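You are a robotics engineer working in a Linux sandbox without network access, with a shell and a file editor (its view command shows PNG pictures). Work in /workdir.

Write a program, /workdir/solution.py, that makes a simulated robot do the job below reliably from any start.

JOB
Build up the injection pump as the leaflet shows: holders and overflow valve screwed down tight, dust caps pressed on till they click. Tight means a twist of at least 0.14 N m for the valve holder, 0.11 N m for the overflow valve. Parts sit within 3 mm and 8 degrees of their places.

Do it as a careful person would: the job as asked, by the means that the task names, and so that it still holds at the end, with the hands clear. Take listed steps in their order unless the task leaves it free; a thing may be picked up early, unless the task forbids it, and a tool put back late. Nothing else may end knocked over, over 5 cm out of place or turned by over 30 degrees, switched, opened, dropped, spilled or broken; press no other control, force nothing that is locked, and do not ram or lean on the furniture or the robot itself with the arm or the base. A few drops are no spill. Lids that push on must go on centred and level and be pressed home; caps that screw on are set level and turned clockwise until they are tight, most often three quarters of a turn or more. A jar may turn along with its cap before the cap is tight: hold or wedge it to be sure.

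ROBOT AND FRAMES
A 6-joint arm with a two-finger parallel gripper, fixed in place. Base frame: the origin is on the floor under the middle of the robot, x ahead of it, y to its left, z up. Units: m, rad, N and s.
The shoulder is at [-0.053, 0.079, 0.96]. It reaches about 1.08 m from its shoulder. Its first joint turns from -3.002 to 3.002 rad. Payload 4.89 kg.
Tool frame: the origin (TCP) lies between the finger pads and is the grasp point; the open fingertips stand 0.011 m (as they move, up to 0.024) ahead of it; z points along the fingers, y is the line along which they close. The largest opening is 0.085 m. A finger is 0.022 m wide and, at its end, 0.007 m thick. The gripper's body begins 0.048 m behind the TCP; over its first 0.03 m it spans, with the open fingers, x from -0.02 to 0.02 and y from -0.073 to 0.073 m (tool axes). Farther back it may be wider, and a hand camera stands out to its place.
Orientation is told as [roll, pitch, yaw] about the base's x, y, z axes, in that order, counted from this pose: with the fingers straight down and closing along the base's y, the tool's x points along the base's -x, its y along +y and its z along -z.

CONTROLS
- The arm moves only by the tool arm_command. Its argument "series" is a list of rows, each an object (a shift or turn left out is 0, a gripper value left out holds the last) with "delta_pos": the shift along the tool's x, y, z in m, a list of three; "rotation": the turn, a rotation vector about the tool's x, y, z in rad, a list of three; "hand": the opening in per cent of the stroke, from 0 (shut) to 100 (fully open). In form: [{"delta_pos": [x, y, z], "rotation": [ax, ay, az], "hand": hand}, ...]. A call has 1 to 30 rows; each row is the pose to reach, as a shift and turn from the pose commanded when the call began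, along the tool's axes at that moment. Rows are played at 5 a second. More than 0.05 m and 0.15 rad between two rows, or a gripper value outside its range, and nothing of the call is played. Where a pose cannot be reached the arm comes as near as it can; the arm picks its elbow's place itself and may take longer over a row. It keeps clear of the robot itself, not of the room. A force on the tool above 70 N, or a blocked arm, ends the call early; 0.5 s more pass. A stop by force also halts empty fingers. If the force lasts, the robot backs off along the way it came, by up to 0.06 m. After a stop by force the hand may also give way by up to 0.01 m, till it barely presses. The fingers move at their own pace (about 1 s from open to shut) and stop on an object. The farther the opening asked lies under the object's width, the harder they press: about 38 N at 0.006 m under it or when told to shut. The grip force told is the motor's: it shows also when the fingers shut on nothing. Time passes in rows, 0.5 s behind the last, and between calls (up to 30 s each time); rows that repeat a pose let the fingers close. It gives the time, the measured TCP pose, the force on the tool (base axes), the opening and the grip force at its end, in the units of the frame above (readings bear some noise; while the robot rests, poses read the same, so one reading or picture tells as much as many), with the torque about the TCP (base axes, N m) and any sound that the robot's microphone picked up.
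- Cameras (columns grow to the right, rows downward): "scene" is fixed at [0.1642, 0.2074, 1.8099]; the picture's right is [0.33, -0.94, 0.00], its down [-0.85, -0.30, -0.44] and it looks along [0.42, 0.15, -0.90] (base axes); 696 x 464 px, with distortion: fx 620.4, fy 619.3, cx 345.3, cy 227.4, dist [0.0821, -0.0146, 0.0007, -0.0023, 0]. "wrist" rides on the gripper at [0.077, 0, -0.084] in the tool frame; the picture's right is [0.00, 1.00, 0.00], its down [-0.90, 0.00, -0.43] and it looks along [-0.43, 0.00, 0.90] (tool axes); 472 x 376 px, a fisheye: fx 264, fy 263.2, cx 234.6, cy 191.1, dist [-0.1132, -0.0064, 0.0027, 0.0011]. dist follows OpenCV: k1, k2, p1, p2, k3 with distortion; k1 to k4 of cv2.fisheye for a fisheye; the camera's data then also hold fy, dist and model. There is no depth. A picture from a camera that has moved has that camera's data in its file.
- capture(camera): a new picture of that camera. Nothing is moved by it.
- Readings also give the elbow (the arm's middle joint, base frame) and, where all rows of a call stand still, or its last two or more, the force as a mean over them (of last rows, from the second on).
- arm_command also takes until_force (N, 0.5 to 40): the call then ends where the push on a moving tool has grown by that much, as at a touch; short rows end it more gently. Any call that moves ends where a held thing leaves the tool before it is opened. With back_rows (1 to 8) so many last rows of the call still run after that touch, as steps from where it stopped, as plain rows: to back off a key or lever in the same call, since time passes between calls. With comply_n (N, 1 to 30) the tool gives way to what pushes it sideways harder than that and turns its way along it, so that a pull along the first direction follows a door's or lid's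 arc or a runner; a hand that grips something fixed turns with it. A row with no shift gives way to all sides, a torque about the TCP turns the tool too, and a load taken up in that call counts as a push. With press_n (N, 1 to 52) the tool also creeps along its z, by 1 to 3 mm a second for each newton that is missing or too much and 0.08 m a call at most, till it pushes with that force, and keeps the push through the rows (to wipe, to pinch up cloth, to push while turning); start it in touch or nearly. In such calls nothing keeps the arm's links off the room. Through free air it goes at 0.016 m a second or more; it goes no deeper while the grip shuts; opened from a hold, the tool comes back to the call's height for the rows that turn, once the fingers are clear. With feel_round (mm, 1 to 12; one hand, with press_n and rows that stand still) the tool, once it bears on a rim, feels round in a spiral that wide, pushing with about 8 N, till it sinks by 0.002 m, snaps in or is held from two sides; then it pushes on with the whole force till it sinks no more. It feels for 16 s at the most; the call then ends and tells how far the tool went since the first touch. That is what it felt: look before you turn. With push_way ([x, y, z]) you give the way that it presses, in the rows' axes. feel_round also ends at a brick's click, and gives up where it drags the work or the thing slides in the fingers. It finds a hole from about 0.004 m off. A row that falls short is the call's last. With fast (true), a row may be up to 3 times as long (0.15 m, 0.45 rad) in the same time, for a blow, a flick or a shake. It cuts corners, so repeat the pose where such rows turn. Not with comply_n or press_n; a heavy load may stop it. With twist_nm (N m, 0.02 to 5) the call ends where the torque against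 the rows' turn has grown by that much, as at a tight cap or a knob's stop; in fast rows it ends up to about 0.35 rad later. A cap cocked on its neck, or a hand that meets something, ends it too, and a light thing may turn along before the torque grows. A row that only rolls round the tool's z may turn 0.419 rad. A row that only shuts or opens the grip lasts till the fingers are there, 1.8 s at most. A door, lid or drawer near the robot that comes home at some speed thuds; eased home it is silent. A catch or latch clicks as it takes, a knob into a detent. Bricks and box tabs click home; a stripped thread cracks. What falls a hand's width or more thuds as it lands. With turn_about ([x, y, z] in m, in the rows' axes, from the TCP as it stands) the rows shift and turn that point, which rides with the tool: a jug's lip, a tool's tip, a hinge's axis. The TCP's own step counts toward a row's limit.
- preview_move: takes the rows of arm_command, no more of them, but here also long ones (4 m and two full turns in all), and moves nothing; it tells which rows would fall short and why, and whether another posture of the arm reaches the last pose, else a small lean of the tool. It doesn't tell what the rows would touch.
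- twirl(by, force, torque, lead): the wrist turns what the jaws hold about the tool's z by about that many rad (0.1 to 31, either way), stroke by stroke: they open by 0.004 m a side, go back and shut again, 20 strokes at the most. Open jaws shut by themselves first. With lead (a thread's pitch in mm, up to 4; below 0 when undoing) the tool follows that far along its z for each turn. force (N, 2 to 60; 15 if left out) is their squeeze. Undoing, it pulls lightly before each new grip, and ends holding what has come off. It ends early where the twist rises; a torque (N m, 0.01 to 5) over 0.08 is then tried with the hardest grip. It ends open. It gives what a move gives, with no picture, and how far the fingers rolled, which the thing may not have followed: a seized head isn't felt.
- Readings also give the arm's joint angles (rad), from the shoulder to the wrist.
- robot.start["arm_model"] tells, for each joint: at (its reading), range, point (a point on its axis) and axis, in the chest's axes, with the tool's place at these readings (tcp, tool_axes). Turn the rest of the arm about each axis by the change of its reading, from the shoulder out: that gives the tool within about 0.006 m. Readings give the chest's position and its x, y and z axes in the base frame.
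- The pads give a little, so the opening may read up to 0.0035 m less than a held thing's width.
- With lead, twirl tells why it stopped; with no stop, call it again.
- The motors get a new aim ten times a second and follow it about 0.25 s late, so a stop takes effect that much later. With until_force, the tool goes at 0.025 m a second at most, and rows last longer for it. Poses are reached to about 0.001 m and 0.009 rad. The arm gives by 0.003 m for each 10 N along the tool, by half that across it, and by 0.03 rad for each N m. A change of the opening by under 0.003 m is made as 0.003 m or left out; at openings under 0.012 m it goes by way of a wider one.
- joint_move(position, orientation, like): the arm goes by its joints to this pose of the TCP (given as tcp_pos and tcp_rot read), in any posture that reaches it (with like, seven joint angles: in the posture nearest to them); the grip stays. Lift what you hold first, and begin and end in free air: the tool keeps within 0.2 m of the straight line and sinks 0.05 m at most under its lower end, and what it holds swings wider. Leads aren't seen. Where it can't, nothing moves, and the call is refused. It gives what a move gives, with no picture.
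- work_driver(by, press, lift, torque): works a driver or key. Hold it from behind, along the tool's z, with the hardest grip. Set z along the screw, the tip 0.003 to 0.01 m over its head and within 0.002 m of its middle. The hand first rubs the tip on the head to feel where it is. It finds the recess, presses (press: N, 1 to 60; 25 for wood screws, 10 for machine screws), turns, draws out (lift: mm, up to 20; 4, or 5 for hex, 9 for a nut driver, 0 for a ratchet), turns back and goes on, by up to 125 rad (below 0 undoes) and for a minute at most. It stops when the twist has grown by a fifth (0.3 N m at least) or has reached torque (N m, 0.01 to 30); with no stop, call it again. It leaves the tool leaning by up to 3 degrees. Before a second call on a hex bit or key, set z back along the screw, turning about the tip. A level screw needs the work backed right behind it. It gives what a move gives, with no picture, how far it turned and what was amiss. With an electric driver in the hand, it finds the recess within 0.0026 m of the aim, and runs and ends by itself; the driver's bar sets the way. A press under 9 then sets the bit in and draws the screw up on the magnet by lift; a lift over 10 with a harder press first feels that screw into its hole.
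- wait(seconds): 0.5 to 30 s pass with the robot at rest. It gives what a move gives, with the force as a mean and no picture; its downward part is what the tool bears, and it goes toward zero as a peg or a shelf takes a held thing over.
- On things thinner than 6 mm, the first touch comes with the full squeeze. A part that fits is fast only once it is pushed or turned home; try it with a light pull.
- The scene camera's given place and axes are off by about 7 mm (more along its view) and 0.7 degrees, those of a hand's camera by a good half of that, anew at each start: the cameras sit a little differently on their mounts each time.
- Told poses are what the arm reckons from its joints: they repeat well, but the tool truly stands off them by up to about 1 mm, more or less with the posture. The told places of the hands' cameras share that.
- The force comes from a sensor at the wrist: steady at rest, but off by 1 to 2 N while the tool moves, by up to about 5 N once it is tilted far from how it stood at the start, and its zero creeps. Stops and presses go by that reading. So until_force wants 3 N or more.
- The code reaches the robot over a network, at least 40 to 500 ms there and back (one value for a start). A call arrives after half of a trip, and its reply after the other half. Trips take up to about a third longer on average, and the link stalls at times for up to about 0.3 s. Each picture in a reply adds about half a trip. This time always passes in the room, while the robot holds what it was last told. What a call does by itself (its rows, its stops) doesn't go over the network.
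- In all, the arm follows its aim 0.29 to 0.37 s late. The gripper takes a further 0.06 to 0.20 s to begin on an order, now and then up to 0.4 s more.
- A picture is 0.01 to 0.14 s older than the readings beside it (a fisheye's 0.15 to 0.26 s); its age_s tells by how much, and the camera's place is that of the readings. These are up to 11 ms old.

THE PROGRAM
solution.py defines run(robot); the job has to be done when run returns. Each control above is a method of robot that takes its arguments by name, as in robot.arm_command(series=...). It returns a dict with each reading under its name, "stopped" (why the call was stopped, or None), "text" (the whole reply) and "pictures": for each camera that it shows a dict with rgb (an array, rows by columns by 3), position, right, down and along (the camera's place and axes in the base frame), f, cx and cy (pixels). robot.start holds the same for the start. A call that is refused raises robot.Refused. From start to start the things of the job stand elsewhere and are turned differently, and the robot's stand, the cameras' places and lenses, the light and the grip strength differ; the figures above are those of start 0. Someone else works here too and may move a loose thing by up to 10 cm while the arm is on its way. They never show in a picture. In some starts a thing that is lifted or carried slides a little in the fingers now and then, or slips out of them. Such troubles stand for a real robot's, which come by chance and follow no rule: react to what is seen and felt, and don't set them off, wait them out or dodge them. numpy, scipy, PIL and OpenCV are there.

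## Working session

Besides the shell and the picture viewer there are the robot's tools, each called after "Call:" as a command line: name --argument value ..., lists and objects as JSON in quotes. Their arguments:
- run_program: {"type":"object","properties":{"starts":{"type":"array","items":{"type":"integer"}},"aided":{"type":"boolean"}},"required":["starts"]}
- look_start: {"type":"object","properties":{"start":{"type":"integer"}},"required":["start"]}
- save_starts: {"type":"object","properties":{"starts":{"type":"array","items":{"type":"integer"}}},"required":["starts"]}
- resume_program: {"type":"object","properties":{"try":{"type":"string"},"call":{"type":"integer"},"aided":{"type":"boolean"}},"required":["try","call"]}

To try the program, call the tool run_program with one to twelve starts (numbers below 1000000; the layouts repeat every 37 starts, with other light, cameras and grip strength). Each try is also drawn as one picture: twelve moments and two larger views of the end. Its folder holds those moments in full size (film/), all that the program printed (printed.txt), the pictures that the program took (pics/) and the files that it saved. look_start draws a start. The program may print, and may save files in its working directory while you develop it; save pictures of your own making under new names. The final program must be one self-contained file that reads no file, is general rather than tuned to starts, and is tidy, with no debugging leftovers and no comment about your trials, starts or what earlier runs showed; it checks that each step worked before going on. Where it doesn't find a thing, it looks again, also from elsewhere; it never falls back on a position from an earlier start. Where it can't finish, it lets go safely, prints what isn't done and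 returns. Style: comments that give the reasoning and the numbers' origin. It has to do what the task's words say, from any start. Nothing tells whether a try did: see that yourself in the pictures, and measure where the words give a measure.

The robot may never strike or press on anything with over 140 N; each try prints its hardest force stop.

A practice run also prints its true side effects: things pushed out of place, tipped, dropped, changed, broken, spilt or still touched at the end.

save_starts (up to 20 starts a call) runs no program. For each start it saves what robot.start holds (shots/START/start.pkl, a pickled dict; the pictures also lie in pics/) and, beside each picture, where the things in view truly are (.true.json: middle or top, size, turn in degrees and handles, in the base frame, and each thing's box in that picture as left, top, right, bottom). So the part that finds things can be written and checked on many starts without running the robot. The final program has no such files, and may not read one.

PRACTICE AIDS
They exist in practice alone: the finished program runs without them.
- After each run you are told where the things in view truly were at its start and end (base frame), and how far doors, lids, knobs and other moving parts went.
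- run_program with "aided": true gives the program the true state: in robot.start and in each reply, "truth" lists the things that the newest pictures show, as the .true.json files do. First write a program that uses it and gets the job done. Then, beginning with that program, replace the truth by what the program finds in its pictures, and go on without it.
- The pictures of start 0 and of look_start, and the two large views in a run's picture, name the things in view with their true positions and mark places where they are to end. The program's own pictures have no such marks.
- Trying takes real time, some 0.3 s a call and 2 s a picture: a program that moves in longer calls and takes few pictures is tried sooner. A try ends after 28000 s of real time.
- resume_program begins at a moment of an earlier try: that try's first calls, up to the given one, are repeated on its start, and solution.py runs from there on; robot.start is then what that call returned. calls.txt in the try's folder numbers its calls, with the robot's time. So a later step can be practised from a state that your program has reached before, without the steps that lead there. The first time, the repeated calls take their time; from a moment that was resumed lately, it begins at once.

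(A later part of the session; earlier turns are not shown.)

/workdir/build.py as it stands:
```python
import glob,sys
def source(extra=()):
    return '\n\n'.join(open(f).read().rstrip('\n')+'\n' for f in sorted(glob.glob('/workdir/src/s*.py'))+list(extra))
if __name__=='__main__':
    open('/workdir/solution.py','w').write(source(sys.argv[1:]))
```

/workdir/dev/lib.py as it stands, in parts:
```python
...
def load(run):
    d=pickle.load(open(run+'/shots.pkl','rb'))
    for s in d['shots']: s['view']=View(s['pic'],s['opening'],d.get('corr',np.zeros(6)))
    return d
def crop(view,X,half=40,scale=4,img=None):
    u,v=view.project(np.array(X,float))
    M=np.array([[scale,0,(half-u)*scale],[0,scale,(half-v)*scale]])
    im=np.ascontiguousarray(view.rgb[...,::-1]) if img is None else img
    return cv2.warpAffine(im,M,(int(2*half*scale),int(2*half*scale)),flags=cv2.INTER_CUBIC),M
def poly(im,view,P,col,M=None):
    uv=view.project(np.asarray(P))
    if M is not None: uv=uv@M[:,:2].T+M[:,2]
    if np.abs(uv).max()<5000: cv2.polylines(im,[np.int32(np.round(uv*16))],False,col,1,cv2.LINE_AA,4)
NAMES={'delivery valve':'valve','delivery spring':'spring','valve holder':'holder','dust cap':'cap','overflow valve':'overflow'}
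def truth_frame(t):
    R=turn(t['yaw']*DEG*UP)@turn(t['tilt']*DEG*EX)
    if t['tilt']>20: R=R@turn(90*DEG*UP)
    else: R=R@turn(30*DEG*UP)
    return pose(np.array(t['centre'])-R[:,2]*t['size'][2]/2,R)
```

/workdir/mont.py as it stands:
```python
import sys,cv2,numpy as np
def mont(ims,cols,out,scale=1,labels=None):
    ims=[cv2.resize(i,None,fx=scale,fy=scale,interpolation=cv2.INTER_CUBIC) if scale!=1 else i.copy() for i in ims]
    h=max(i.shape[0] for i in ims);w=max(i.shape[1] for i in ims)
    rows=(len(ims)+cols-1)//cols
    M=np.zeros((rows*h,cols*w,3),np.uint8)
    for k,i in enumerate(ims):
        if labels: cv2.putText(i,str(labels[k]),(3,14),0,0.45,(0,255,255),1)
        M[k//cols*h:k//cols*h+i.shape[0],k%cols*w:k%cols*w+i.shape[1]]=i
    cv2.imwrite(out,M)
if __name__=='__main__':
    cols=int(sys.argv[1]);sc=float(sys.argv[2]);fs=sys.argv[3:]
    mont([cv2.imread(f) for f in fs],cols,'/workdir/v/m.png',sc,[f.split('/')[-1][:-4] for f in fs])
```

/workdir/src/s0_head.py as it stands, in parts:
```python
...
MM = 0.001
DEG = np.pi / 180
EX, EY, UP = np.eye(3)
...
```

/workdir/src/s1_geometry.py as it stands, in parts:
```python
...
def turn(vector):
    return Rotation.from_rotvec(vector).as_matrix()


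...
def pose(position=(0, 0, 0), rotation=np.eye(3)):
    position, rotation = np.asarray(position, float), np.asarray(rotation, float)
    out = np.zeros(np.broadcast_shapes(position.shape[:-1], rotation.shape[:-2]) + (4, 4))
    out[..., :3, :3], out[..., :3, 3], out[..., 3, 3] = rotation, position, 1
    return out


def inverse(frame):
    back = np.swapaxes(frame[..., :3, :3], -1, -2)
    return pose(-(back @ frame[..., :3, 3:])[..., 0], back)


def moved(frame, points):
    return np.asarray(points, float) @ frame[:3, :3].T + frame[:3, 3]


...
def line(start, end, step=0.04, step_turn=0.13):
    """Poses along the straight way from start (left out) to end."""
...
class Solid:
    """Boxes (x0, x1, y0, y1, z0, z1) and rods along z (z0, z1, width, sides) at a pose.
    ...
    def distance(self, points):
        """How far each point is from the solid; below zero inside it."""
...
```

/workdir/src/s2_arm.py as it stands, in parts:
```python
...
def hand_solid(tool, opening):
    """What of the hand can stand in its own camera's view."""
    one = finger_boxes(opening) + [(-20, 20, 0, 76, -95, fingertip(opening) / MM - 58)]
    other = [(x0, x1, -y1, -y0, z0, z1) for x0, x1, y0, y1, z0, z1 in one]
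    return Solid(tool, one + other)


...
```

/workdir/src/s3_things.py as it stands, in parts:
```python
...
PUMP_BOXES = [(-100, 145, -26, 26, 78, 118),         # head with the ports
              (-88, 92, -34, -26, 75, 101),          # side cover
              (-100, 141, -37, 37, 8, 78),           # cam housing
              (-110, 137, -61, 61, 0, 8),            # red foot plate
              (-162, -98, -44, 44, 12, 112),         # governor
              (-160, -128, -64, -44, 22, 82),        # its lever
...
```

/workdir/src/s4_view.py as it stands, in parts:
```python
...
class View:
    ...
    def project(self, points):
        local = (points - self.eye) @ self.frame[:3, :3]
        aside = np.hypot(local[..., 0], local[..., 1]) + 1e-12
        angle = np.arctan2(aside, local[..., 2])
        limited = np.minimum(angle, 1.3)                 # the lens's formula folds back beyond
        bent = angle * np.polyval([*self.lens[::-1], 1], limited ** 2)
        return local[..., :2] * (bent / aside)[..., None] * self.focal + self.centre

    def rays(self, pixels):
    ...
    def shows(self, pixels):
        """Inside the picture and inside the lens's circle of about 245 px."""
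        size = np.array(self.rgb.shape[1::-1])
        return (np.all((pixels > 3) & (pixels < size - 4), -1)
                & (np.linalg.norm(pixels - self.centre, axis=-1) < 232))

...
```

View /workdir/v/m.png

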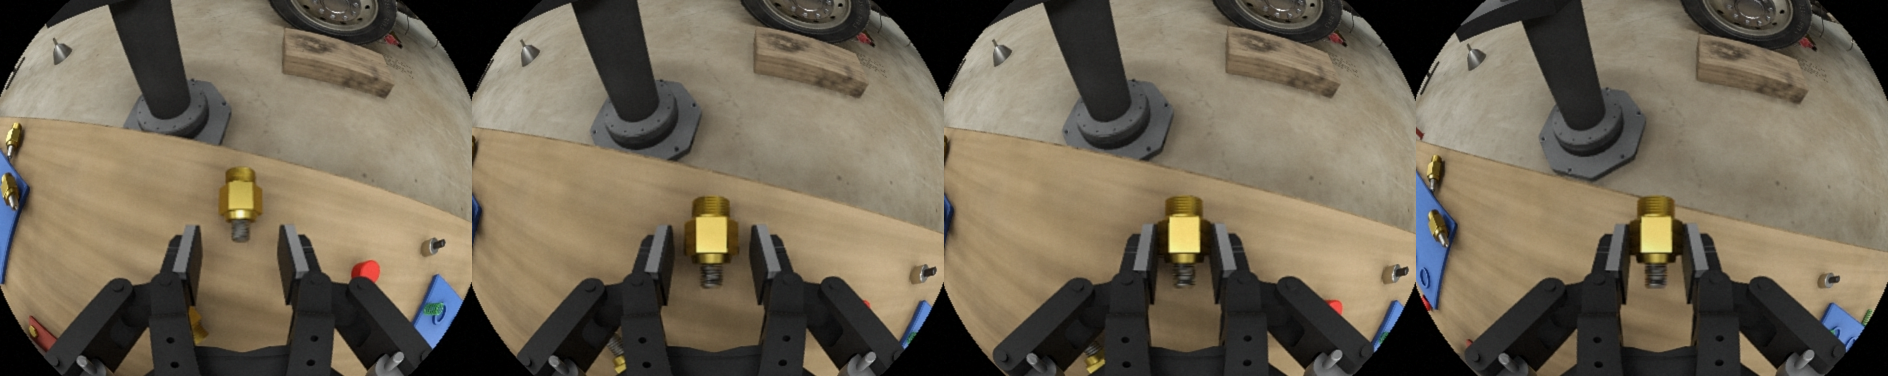

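```bash
cd /workdir && cat > dev/t5.py <<'E'
exec(open('/workdir/dev/lib.py').read())
import matplotlib; matplotlib.use('Agg'); import matplotlib.pyplot as plt
PROF={'valve':[(0,16,14.8,0),(16,30,6.4,0)],'spring':[(0,21,10.4,0)],'holder':[(0,11,20,0),(11,29,24,6),(29,34,19,0),(34,46,11,0)],'overflow':[(0,10,13.5,0),(10,11.5,19.5,0),(11.5,33,19,6),(33,38,11,0)],'cap':[(0,17,17,0)]}
D={}
for r in sorted(glob.glob('runs/00[67]_start*')):
    d=load(r)
    for s in d['shots']:
        if s['tag'][0]!='part': continue
        t=s['tag'][1]; v=s['view']
        if not any(x['centre']==t['centre'] for x in s['truth']): continue
        L=np.log(v.light+0.004); u=L[...,0]-L[...,1]; w_=L[...,2]-L[...,1]
        w=(u>0.05)&(u<0.9)&(w_<-0.3)&(w_>-1.2)&(L[...,1]>-3)
        L=L-np.median(L[w],0)
        c=v.project(np.array(t['centre'])).round().astype(int)
        px=np.stack(np.meshgrid(np.arange(c[0]-50,c[0]+51,2),np.arange(c[1]-50,c[1]+51,2)),-1).reshape(-1,2); px=px[v.shows(px)]
        k=NAMES[t['name']]; F=truth_frame(t); dist=np.linalg.norm(F[:3,3]-v.eye)
        ts=np.arange(dist-0.05,dist+0.04,0.0007); pts=v.eye+v.rays(px)[:,None]*ts[:,None]
        dd=Solid(F,rods=PROF[k]).distance(pts); hit=dd.min(1)<-0.0012; first=(dd<0).argmax(1)
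        z=moved(inverse(F),pts[np.arange(len(px)),first])[:,2]*1000
        col=L[px[:,1],px[:,0]]
        for j,(z0,z1,_,_) in enumerate(PROF[k]):
            m=hit&(z>z0+1.5)&(z<z1-1.2)
            D.setdefault(f'{k}{j}',[]).append(col[m])
        if k=='valve': D.setdefault('valvetop',[]).append(col[hit&(z>15.3)&(z<16.1)])
        D.setdefault('bg',[]).append(col[dd.min(1)>0.0025][::7])
pickle.dump(D,open('/tmp/D.pkl','wb'))
keys=[k for k in D if len(np.vstack(D[k]))>50]
fig,ax=plt.subplots(4,7,figsize=(19,11)); ax=ax.reshape(2,2,7).transpose(0,2,1).reshape(14,2)
from matplotlib.colors import LogNorm
for k,(a,b) in zip(keys,ax):
    c=np.vstack(D[k]); u=c[:,0]-c[:,1]; v=c[:,2]-c[:,1]
    a.hist2d(u,v,80,[[-2.5,3.5],[-3,3]],norm=LogNorm()); a.set_title(k+' u,v'); a.grid(alpha=.3)
    b.hist2d(c.mean(1),v-u*0.5,80,[[-4.5,2],[-3,3]],norm=LogNorm()); b.set_title('I, v-u/2'); b.grid(alpha=.3)
plt.tight_layout(); plt.savefig('v/m.png',dpi=85)
E
time python3 dev/t5.py
```

```text
Traceback (most recent call last):
  File "/workdir/dev/t5.py", line 2, in <module>
    import matplotlib; matplotlib.use('Agg'); import matplotlib.pyplot as plt
    ^^^^^^^^^^^^^^^^^
ModuleNotFoundError: No module named 'matplotlib'

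real	0m0.301s
user	0m0.466s
sys	0m0.036s
```

View /workdir/v/m.png

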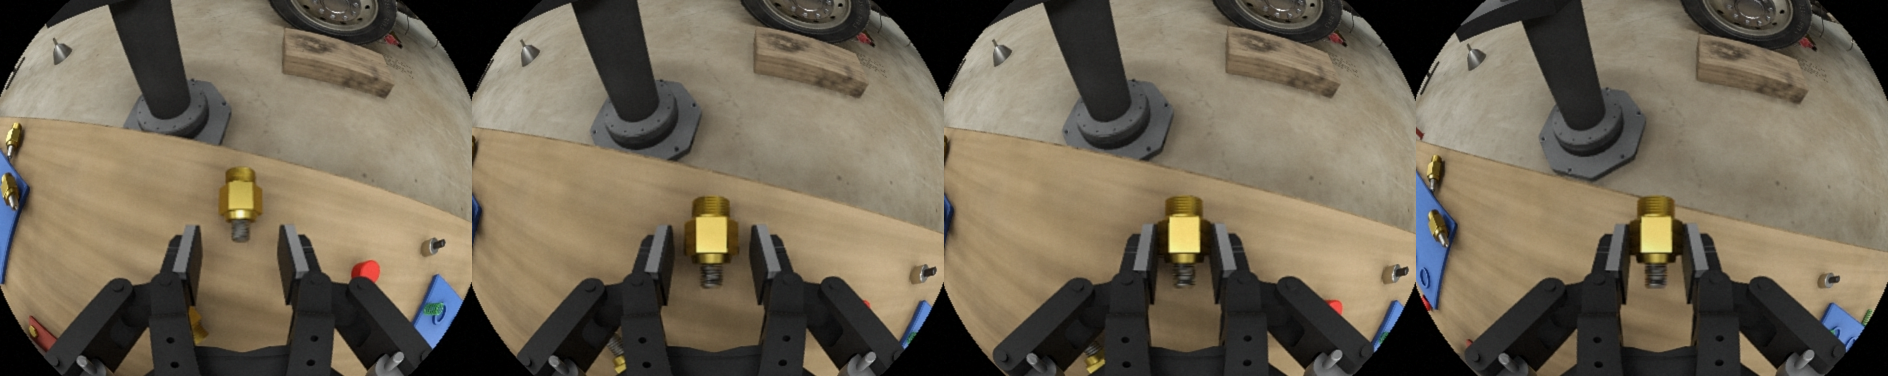

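```bash
cd /workdir && python3 - <<'E'
s=open('dev/t5.py').read()
s=s.replace("import matplotlib; matplotlib.use('Agg'); import matplotlib.pyplot as plt\n","")
s=s[:s.index('fig,ax')]+'''
def h2(x,y,xr,yr,lab):
    H=np.histogram2d(y,x,(110,110),[yr,xr])[0][::-1]; H=np.log1p(H); im=cv2.applyColorMap(np.uint8(255*H/H.max()),cv2.COLORMAP_INFERNO); im=cv2.resize(im,(264,264),interpolation=cv2.INTER_NEAREST)
    for k in range(int(np.ceil(xr[0])),int(xr[1])+1): p=int((k-xr[0])/np.ptp(xr)*264); cv2.line(im,(p,0),(p,264),(255,255,255) if k==0 else (70,70,70))
    for k in range(int(np.ceil(yr[0])),int(yr[1])+1): p=int((yr[1]-k)/np.ptp(yr)*264); cv2.line(im,(0,p),(264,p),(255,255,255) if k==0 else (70,70,70))
    cv2.putText(im,lab,(3,14),0,.5,(0,255,0)); cv2.rectangle(im,(0,0),(263,263),(255,0,0)); return im
A=[];B=[]
for k in keys:
    c=np.vstack(D[k]); u=c[:,0]-c[:,1]; v=c[:,2]-c[:,1]
    A.append(h2(u,v,(-2.5,3.5),(-3,3),k+' u,v')); B.append(h2(c.mean(1),v-u/2,(-4.5,2),(-3,3),'I, v-u/2'))
mont(A[:6]+B[:6]+A[6:12]+B[6:12],6,'v/m.png'); print(keys)
'''
open('dev/t5.py','w').write(s)
E
time python3 dev/t5.py
```

```text
['cap0', 'bg', 'holder0', 'holder1', 'holder2', 'holder3', 'valve0', 'valve1', 'valvetop', 'spring0', 'overflow0', 'overflow2', 'overflow3']
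real	0m11.281s
user	0m11.042s
sys	0m0.441s
```

View /workdir/v/m.png

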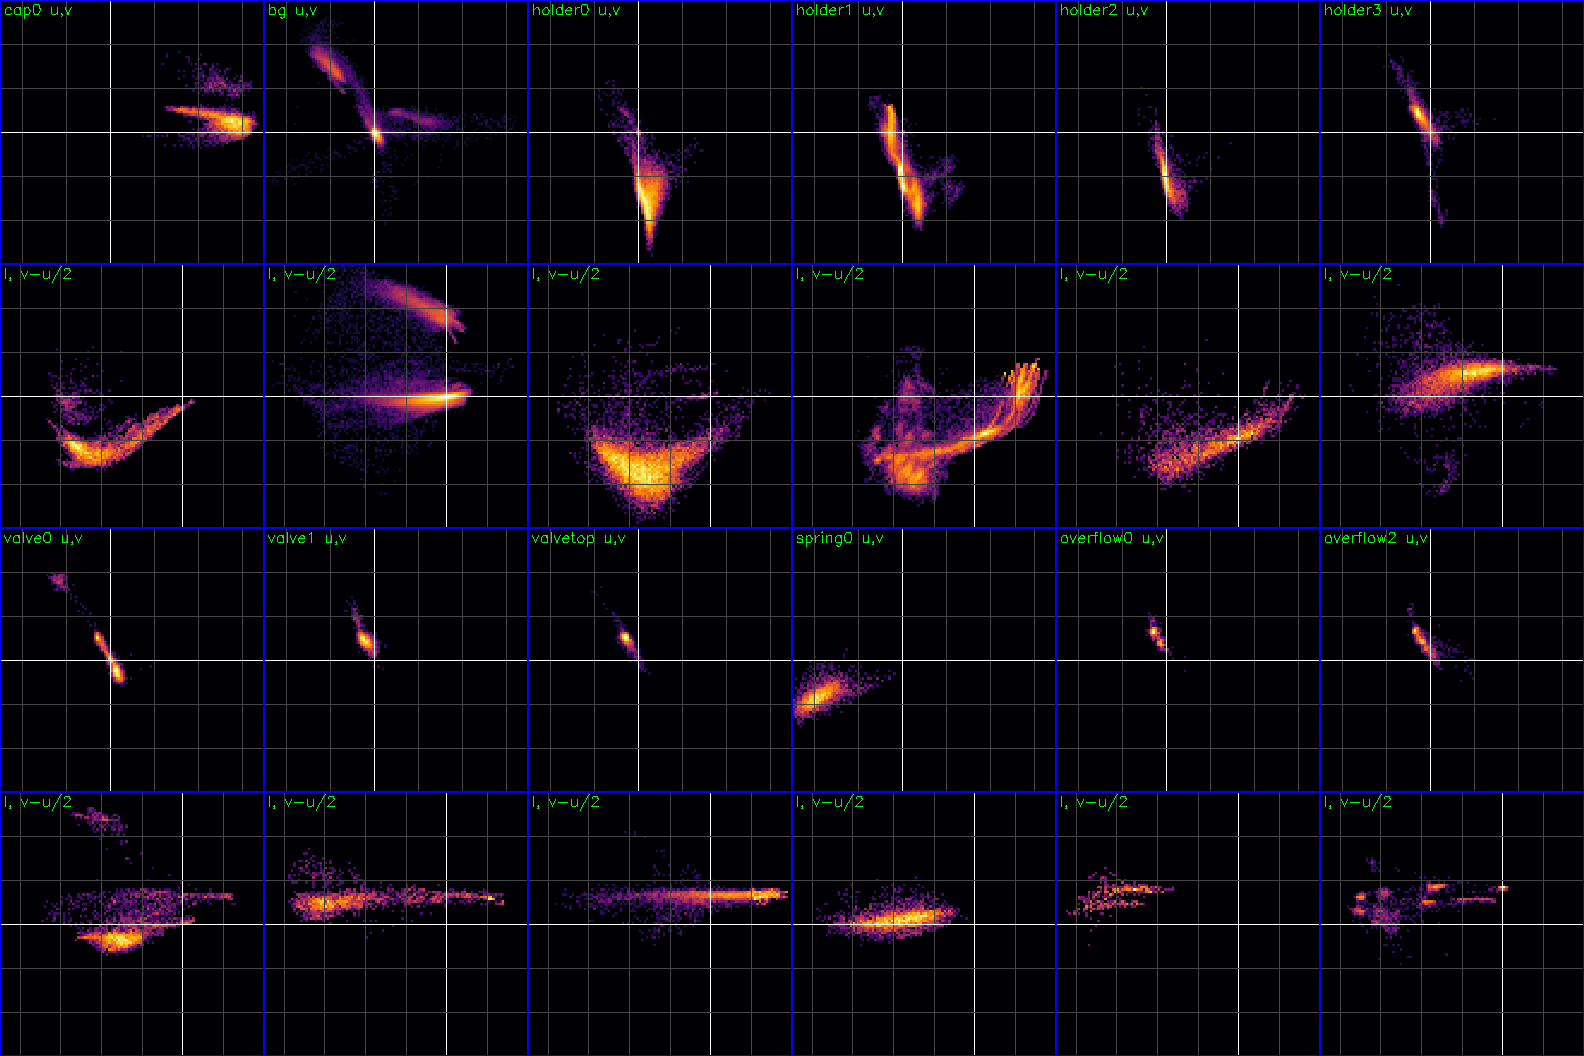

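```bash
cd /workdir && python3 - <<'E'
s=open('src/s1_geometry.py').read()
s+='''
    def reach(self, eye, rays, skin=0.0):
        """How far each ray runs from the eye till it meets one of the boxes; inf if never."""
        start = moved(inverse(self.frame), eye)
        pace = 1 / (np.moveaxis(rays @ self.frame[:3, :3], -1, 0) + 1e-12).astype(np.float32)
        best = np.full(rays.shape[:-1], np.inf, np.float32)
        for box in self.boxes + [-skin, skin] - start[:, None]:
            slabs = [(p * np.float32(low), p * np.float32(high)) for p, (low, high) in zip(pace, box)]
            enter = np.maximum.reduce([np.minimum(*slab) for slab in slabs])
            leave = np.minimum.reduce([np.maximum(*slab) for slab in slabs])
            best = np.where((enter < leave) & (leave > 0), np.minimum(best, enter), best)
        return best
'''
open('src/s1_geometry.py','w').write(s)
E
cat > dev/t6.py <<'E'
exec(open('/workdir/dev/lib.py').read())
SHADES={"wood":(-0.2,0.5,0.02,0.07,-0.02,0.11),
"shadow":(-1.3,0.6,0.12,0.11,-0.18,0.2),
"blue":(-0.7,0.8,-1.0,0.25,1.5,0.35),
"plate":(-0.9,0.8,1.1,0.4,0.3,0.15),
"red":(-1.6,0.9,2.6,0.5,0.25,0.3),
"green":(-1.4,0.9,-1.7,0.55,-0.6,0.5),
"brass":(-1.1,1.0,0.25,0.25,-1.5,0.45),
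"glint":(1.05,0.3,-0.2,0.13,-0.3,0.45),
"steel":(-0.3,1.1,-0.28,0.09,0.52,0.14),
"black":(-3.0,0.7,-0.2,0.2,0.45,0.35)}
COL=np.array([(140,170,200),(70,100,130),(255,90,40),(120,110,200),(0,0,255),(0,200,0),(0,190,230),(160,255,255),(255,255,255),(0,0,0),(255,0,255)])
def tones(v):
    L=np.log(v.light+0.004); return np.stack([L.mean(2),L[...,0]-L[...,1],L[...,2]-L[...,1]],-1)
def shades(v,wood):
    t=tones(v); w=np.abs(t[...,1:]-wood).max(-1)<0.12
    t=t-np.median(t[w],0)
    T=np.array(list(SHADES.values()),np.float32); mu,sd=T[:,::2],T[:,1::2]
    z=(((t[...,None,:]-mu)/sd)**2).sum(-1)
    p=(1+z/8)**-5.5/sd.prod(1)
    p=np.concatenate([p,np.full(p.shape[:2]+(1,),0.02)],-1)
    return p/p.sum(-1,keepdims=True)
ims=[]
for r,ks in (('runs/007_start2',(4,)),('runs/007_start11',(4,)),('runs/006_start5',(7,)),('runs/007_start13',(2,))):
    d=load(r); S=[s for s in d['shots'] if s['tag']=='survey']; P=d['pump']
    vals=[]
    for s in S:
        v=s['view']; px=v.project(moved(P,np.stack(np.meshgrid(np.linspace(-.2,.2,40),np.linspace(-.16,-.08,9),[0]),-1).reshape(-1,3))); px=px[v.shows(px)].astype(int); vals.append(tones(v)[px[:,1],px[:,0]])
    wood=np.median(np.vstack(vals),0)[1:]; print(wood)
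    C=[s for s in d['shots'] if s['tag'][0]=='part' and s['tag'][1]['name']=='delivery valve']
    for v in (S[ks[0]]['view'],C[1]['view']):
        t0=time.time(); p=shades(v,wood); t1=time.time()
        im=np.uint8(p@COL)
        rays=v.rays(np.stack(np.meshgrid(np.arange(472),np.arange(376)),-1))
        for S_,col in ((hand_solid(v.tool,v.opening),(0,255,0)),(Solid(P,PUMP_BOXES),(255,0,255))):
            m=np.isfinite(S_.reach(v.eye,rays,1.5*MM)).astype(np.uint8)
            cv2.drawContours(im,cv2.findContours(m,cv2.RETR_LIST,cv2.CHAIN_APPROX_NONE)[0],-1,col,1)
        print(t1-t0,time.time()-t1)
        ims+=[v.rgb[...,::-1],im]
mont(ims,4,'v/m.png')
E
python3 dev/t6.py
```

```text
[ 0.2239 -0.49  ]
0.11512994766235352 0.04716849327087402
0.0858008861541748 0.04408407211303711
[ 0.3975 -0.628 ]
0.06838536262512207 0.04071927070617676
0.0660102367401123 0.0479128360748291
[ 0.207  -0.3877]
0.07255077362060547 0.04779458045959473
0.07149744033813477 0.042173147201538086
[ 0.2079 -0.4727]
0.07061386108398438 0.042021989822387695
0.06774330139160156 0.03856515884399414
```

View /workdir/v/m.png

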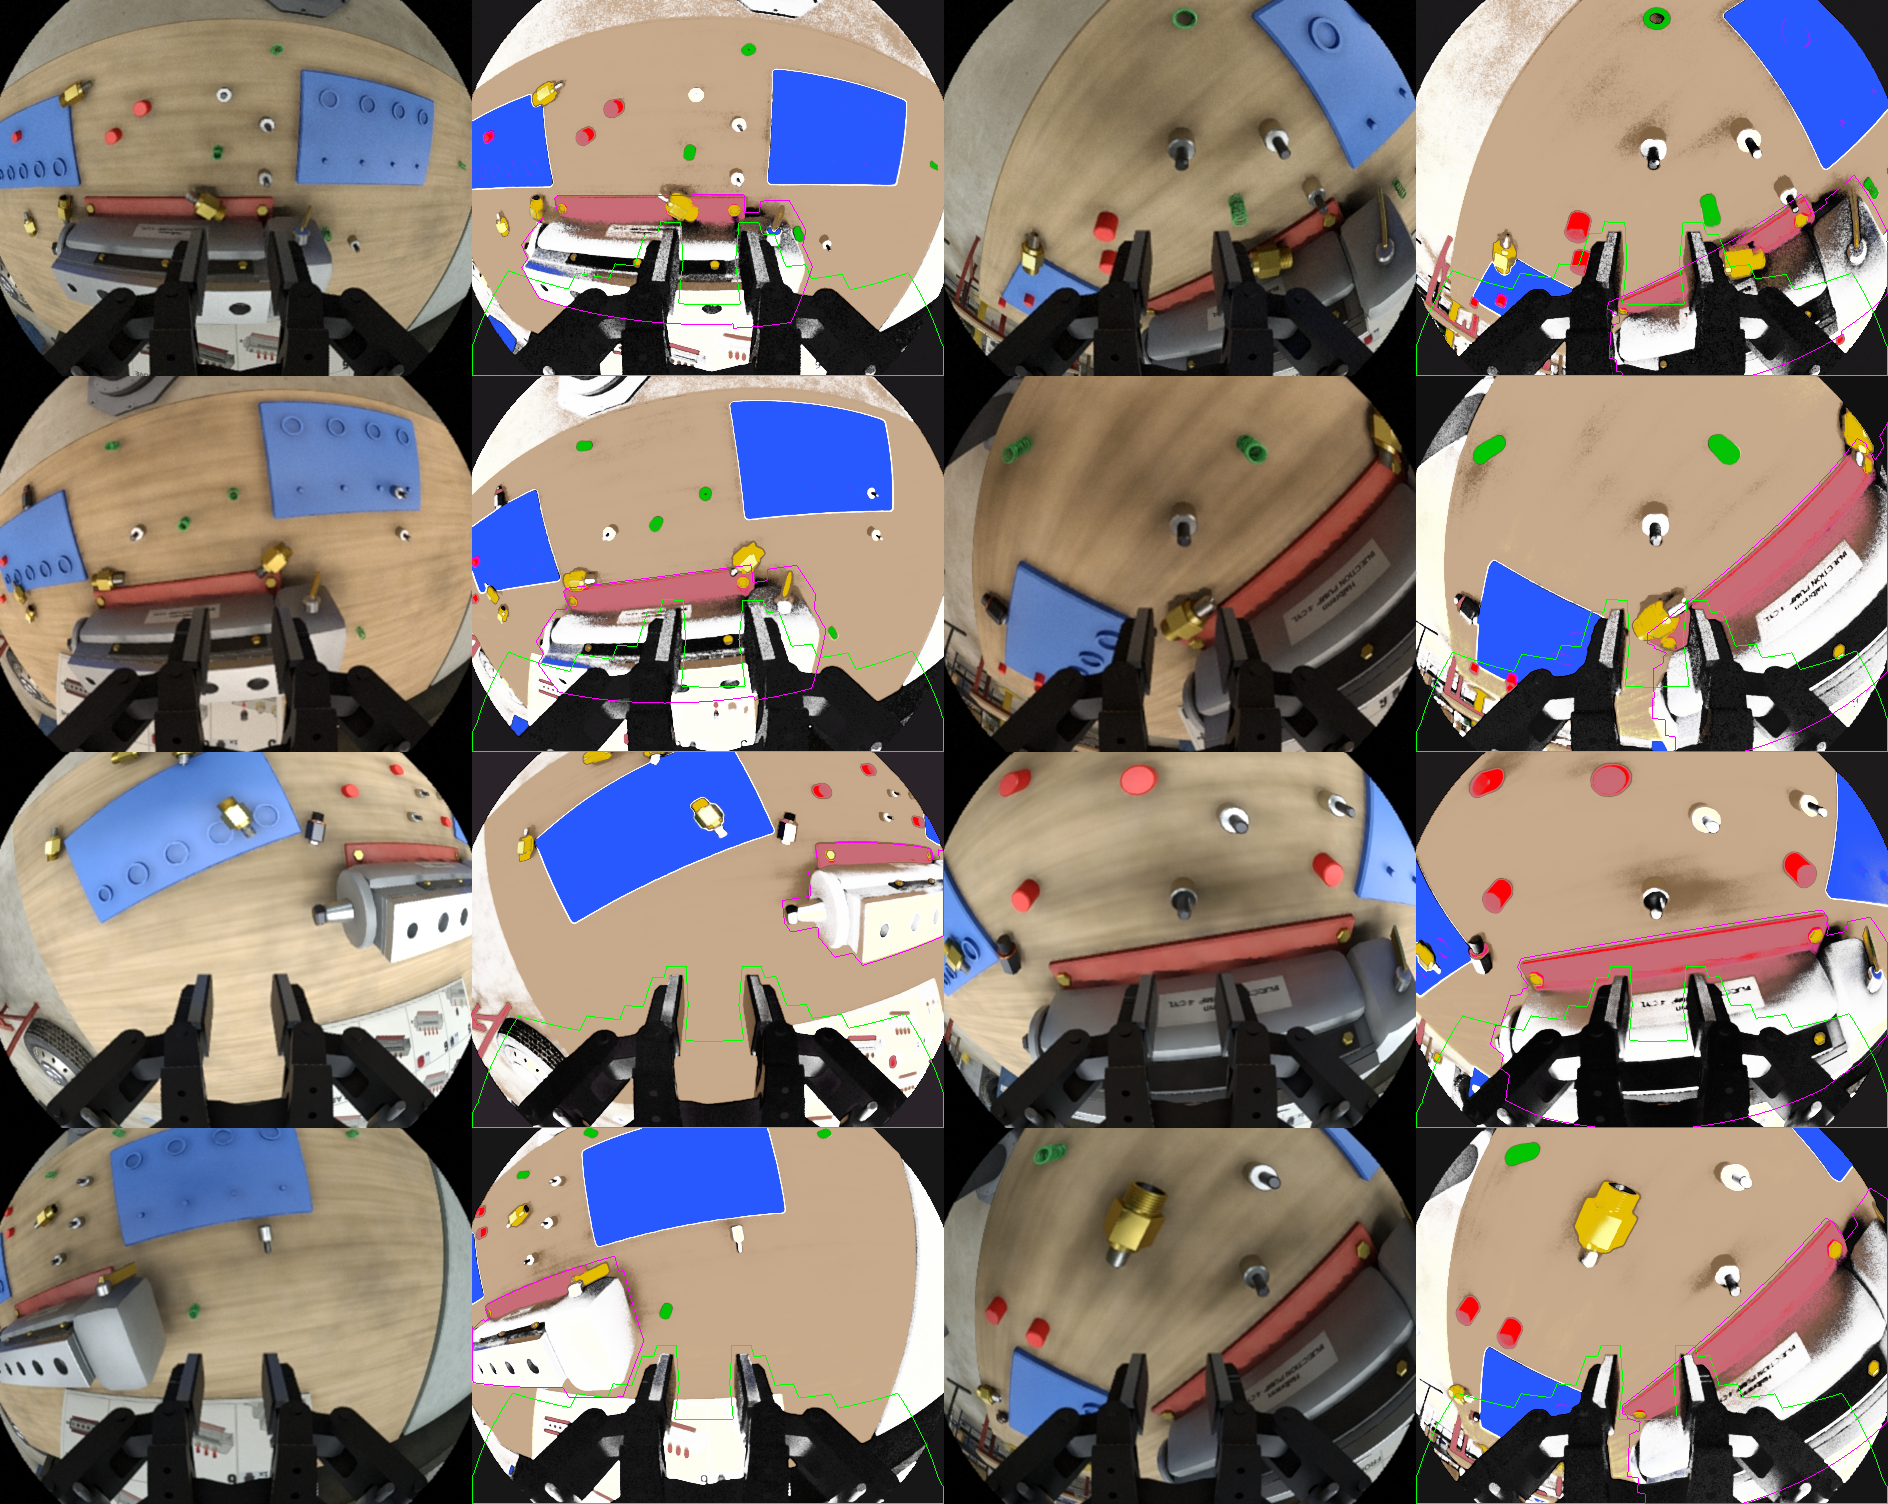

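```bash
cd /workdir && cat > dev/t7.py <<'E'
exec(open('/workdir/dev/t6.py').read().split('ims=[]')[0])
def woodof(d):
    S=[s for s in d['shots'] if s['tag']=='survey']; P=d['pump']; vals=[]
    for s in S:
        v=s['view']; px=v.project(moved(P,np.stack(np.meshgrid(np.linspace(-.2,.2,40),np.linspace(-.16,-.08,9),[0]),-1).reshape(-1,3))); px=px[v.shows(px)].astype(int); vals.append(tones(v)[px[:,1],px[:,0]])
    return np.median(np.vstack(vals),0)[1:]
def mosaic(views,imgs,grid,P,power=6):
    num=0;den=1e-9
    for v,im in zip(views,imgs):
        px=v.project(grid).astype(np.float32); d=grid-v.eye; dist=np.linalg.norm(d,axis=-1); r=d/dist[...,None]
        ok=v.shows(px)&np.isinf(hand_solid(v.tool,v.opening).reach(v.eye,r,2*MM))&(Solid(P,PUMP_BOXES).reach(v.eye,r)>dist-0.005)
        w=ok*(np.abs(r[...,2])*0.2/dist)**power
        num=num+cv2.remap(im,px,None,cv2.INTER_CUBIC).reshape(*w.shape,-1)*w[...,None]; den=den+w[...,None]
    return num/den
if __name__=='__main__':
  out=[]
  for r in sorted(glob.glob('runs/00[67]_start*')):
    d=load(r); P=d['pump']; wood=woodof(d); V=[s['view'] for s in d['shots'] if s['tag']=='survey']
    xs=np.arange(-.65,.65,.002); ys=np.arange(-.35,.2,.002)
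    grid=moved(P,np.stack([*np.meshgrid(xs,ys),np.full((len(ys),len(xs)),.01)],-1))
    B=mosaic(V,[shades(v,wood)[...,2].astype(np.float32) for v in V],grid,P,2)[...,0]
    m=cv2.morphologyEx((B>.5).astype(np.uint8),cv2.MORPH_OPEN,np.ones((5,5)))
    res=[]
    for c in cv2.findContours(m,cv2.RETR_EXTERNAL,cv2.CHAIN_APPROX_NONE)[0]:
        if cv2.contourArea(c)*4>8000:
            (cx,cy),(w,h),a=cv2.minAreaRect(c)
            if w<h: w,h,a=h,w,a-90
            res.append(np.round([xs[0]*1000+cx*2,ys[0]*1000+cy*2,w*2+2,h*2+2,a]).tolist())
            if r[9:] in('start1','start10'):
                F=P@pose([xs[0]+cx*.002,ys[0]+cy*.002,0],turn(a*DEG*UP))
                VV=[s['view'] for s in d['shots'] if s['tag']!='pump']
                for z in (0.0125,):
                    gx=np.arange(-.15,.15,1/3000); gy=np.arange(.075,-.075,-1/3000)
                    g=moved(F,np.stack([*np.meshgrid(gx,gy),np.full((len(gy),len(gx)),z)],-1))
                    VV=sorted(VV,key=lambda v:np.linalg.norm((v.eye-F[:3,3])[:2]))[:8]
                    im=np.uint8(np.clip(mosaic(VV,[v.rgb[...,::-1].astype(np.float32) for v in VV],g,P,14),0,255))
                    for k in range(-15,16): cv2.line(im,(450+k*30,0),(450+k*30,449 if k%5==0 else 12),(0,255,255))
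                    for k in range(-7,8): cv2.line(im,(0,225+k*30),(899 if k%5==0 else 12,225+k*30),(0,255,255))
                    out.append(im)
    print(r[9:],sorted(res))
  mont(out,2,'v/m.png')
E
time python3 dev/t7.py
```

```text
start1 [[-243.0, -144.0, 212.0, 130.0, 0.0], [268.0, -146.0, 262.0, 130.0, 0.0]]
start5 [[-222.0, -128.0, 213.0, 131.0, -9.0], [328.0, -119.0, 262.0, 132.0, 11.0]]
start0 [[-287.0, -104.0, 212.0, 132.0, -22.0], [319.0, -149.0, 261.0, 132.0, -11.0]]
start10 [[-242.0, -144.0, 210.0, 130.0, -0.0], [237.0, -161.0, 262.0, 132.0, -2.0]]
start11 [[-215.0, -184.0, 212.0, 132.0, -1.0], [268.0, -146.0, 262.0, 130.0, 0.0]]
start13 [[-242.0, -145.0, 210.0, 128.0, 0.0], [268.0, -146.0, 262.0, 130.0, 0.0]]
start15 [[-297.0, -27.0, 212.0, 132.0, -15.0], [267.0, -146.0, 260.0, 130.0, 0.0]]
start16 [[-242.0, -144.0, 210.0, 130.0, 0.0], [267.0, -146.0, 260.0, 130.0, 0.0]]
start2 [[-243.0, -144.0, 212.0, 130.0, 0.0], [268.0, -148.0, 262.0, 130.0, 0.0]]
start3 [[-237.0, -150.0, 214.0, 132.0, -5.0], [269.0, -146.0, 260.0, 130.0, 0.0]]
start4 [[-231.0, -132.0, 211.0, 129.0, 1.0], [267.0, -147.0, 260.0, 128.0, 0.0]]
start7 [[-242.0, -146.0, 210.0, 130.0, 0.0], [268.0, -146.0, 262.0, 130.0, 0.0]]
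start8 [[-242.0, -146.0, 210.0, 130.0, 0.0], [268.0, -144.0, 262.0, 130.0, 0.0]]
start9 [[-266.0, -129.0, 210.0, 132.0, 0.0], [267.0, -147.0, 260.0, 132.0, 0.0]]
real	0m23.302s
user	0m23.163s
sys	0m0.537s
```

View /workdir/v/m.png

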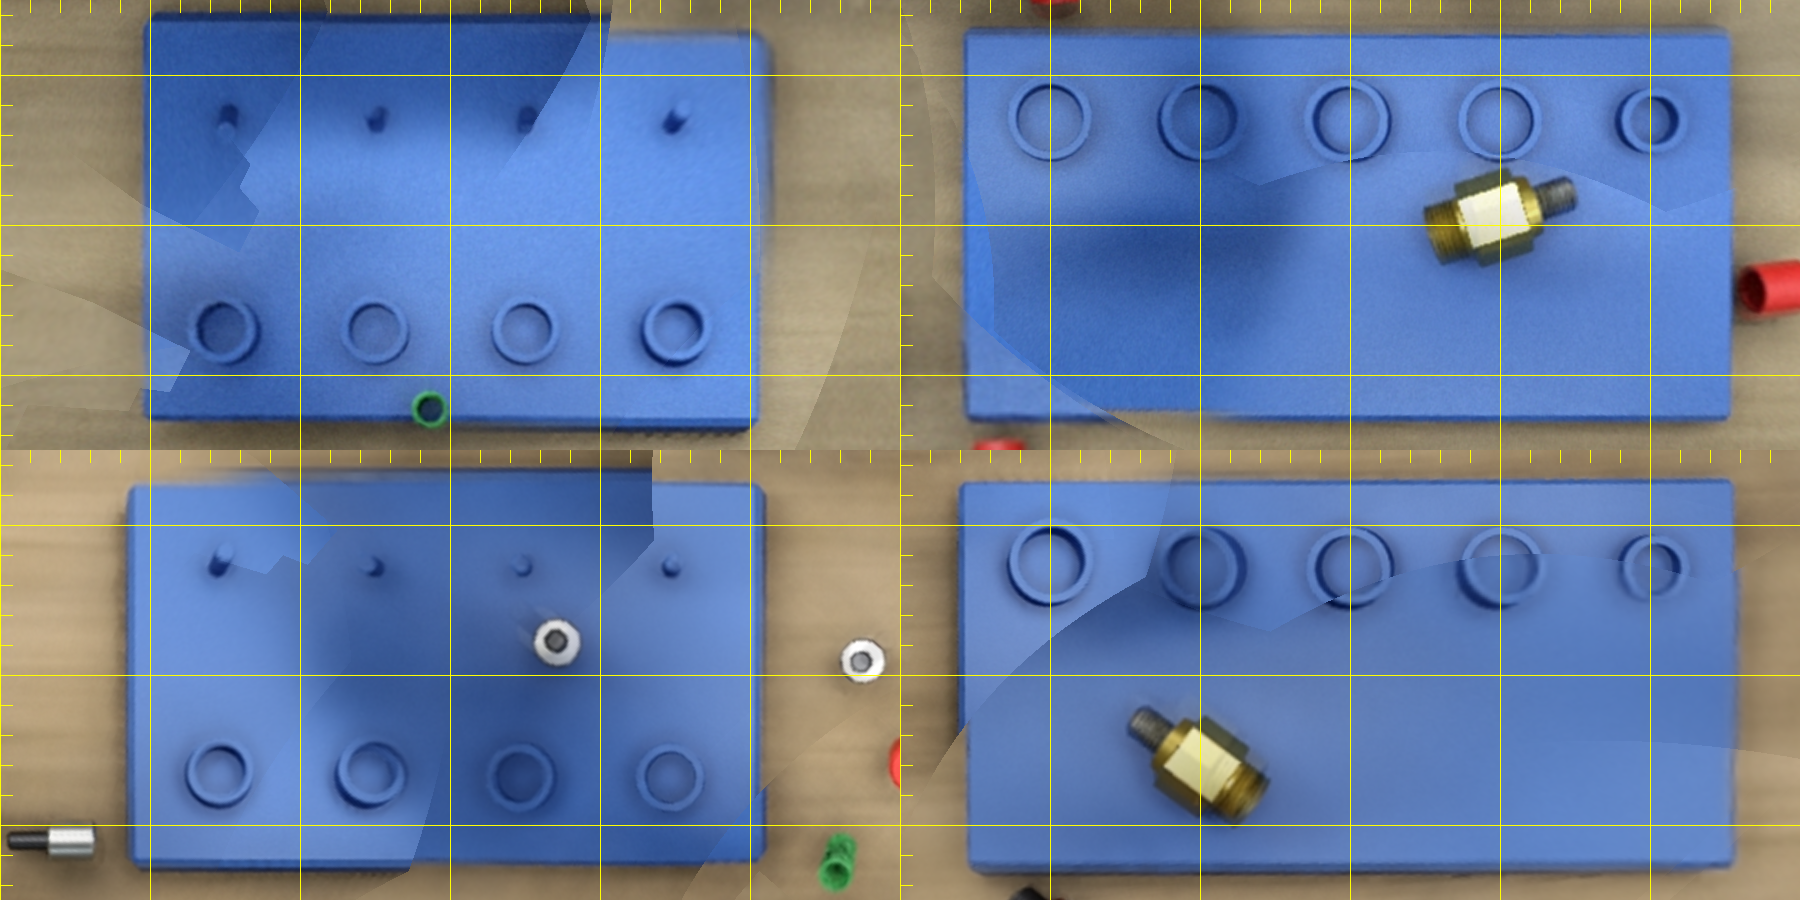

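```bash
cd /workdir && cat > dev/t8.py <<'E'
exec(open('/workdir/dev/t7.py').read().split("if __name__")[0])
for r in sorted(glob.glob('runs/00[67]_start*')):
    d=load(r); P=d['pump']; T=[t for s in d['shots'] for t in s['truth'] if t['name']=='leaflet']
    pts=np.array([moved(inverse(P),t['centre']) for t in d['truth']]); back=pts[pts[:,1]>0.0]
    if T:
        t=T[0]; print(r[9:],np.round(moved(inverse(P),t['centre'])*1000),t['size'],t['tilt'],round(t['yaw']-np.arctan2(P[1,0],P[0,0])/DEG),t.get('foot_top_z'),np.round(back[:,:2]*1000).tolist())
# governor from several sides
ims=[]
for r in ('runs/007_start2','runs/007_start13','runs/007_start4','runs/007_start7'):
    d=load(r); P=d['pump']; g=moved(P,[-.135,-.03,.04]); c=[]
    for s in d['shots']:
        v=s['view']; px=v.project(g)
        if v.shows(px) and px[1]<215 and abs(px[0]-235)<150: c.append((np.linalg.norm(v.eye-g),v))
    c.sort(key=lambda x:x[0])
    for _,v in c[:3]:
        im,M=crop(v,g,110,2)
        for b in PUMP_BOXES[2:6]:
            x0,x1,y0,y1,z0,z1=b
            for A,B in [((x0,y,z),(x1,y,z)) for y in(y0,y1) for z in (z0,z1)]+[((x,y0,z),(x,y1,z)) for x in(x0,x1) for z in (z0,z1)]+[((x,y,z0),(x,y,z1)) for y in(y0,y1) for x in (x0,x1)]:
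                poly(im,v,moved(P,np.linspace(A,B,10)*MM),(0,255,255),M)
        ims.append(im)
mont(ims,4,'v/m.png')
E
python3 dev/t8.py
```

```text
start13 [-111.  239.  133.] [0.42, 0.193, 0.265] 0 -7 [0.74, 1.005] [[-200.0, 12.0]]
start16 [132. 225. 133.] [0.42, 0.193, 0.265] 0 9 [0.74, 1.005] [[-386.0, 15.0], [257.0, 52.0]]
```

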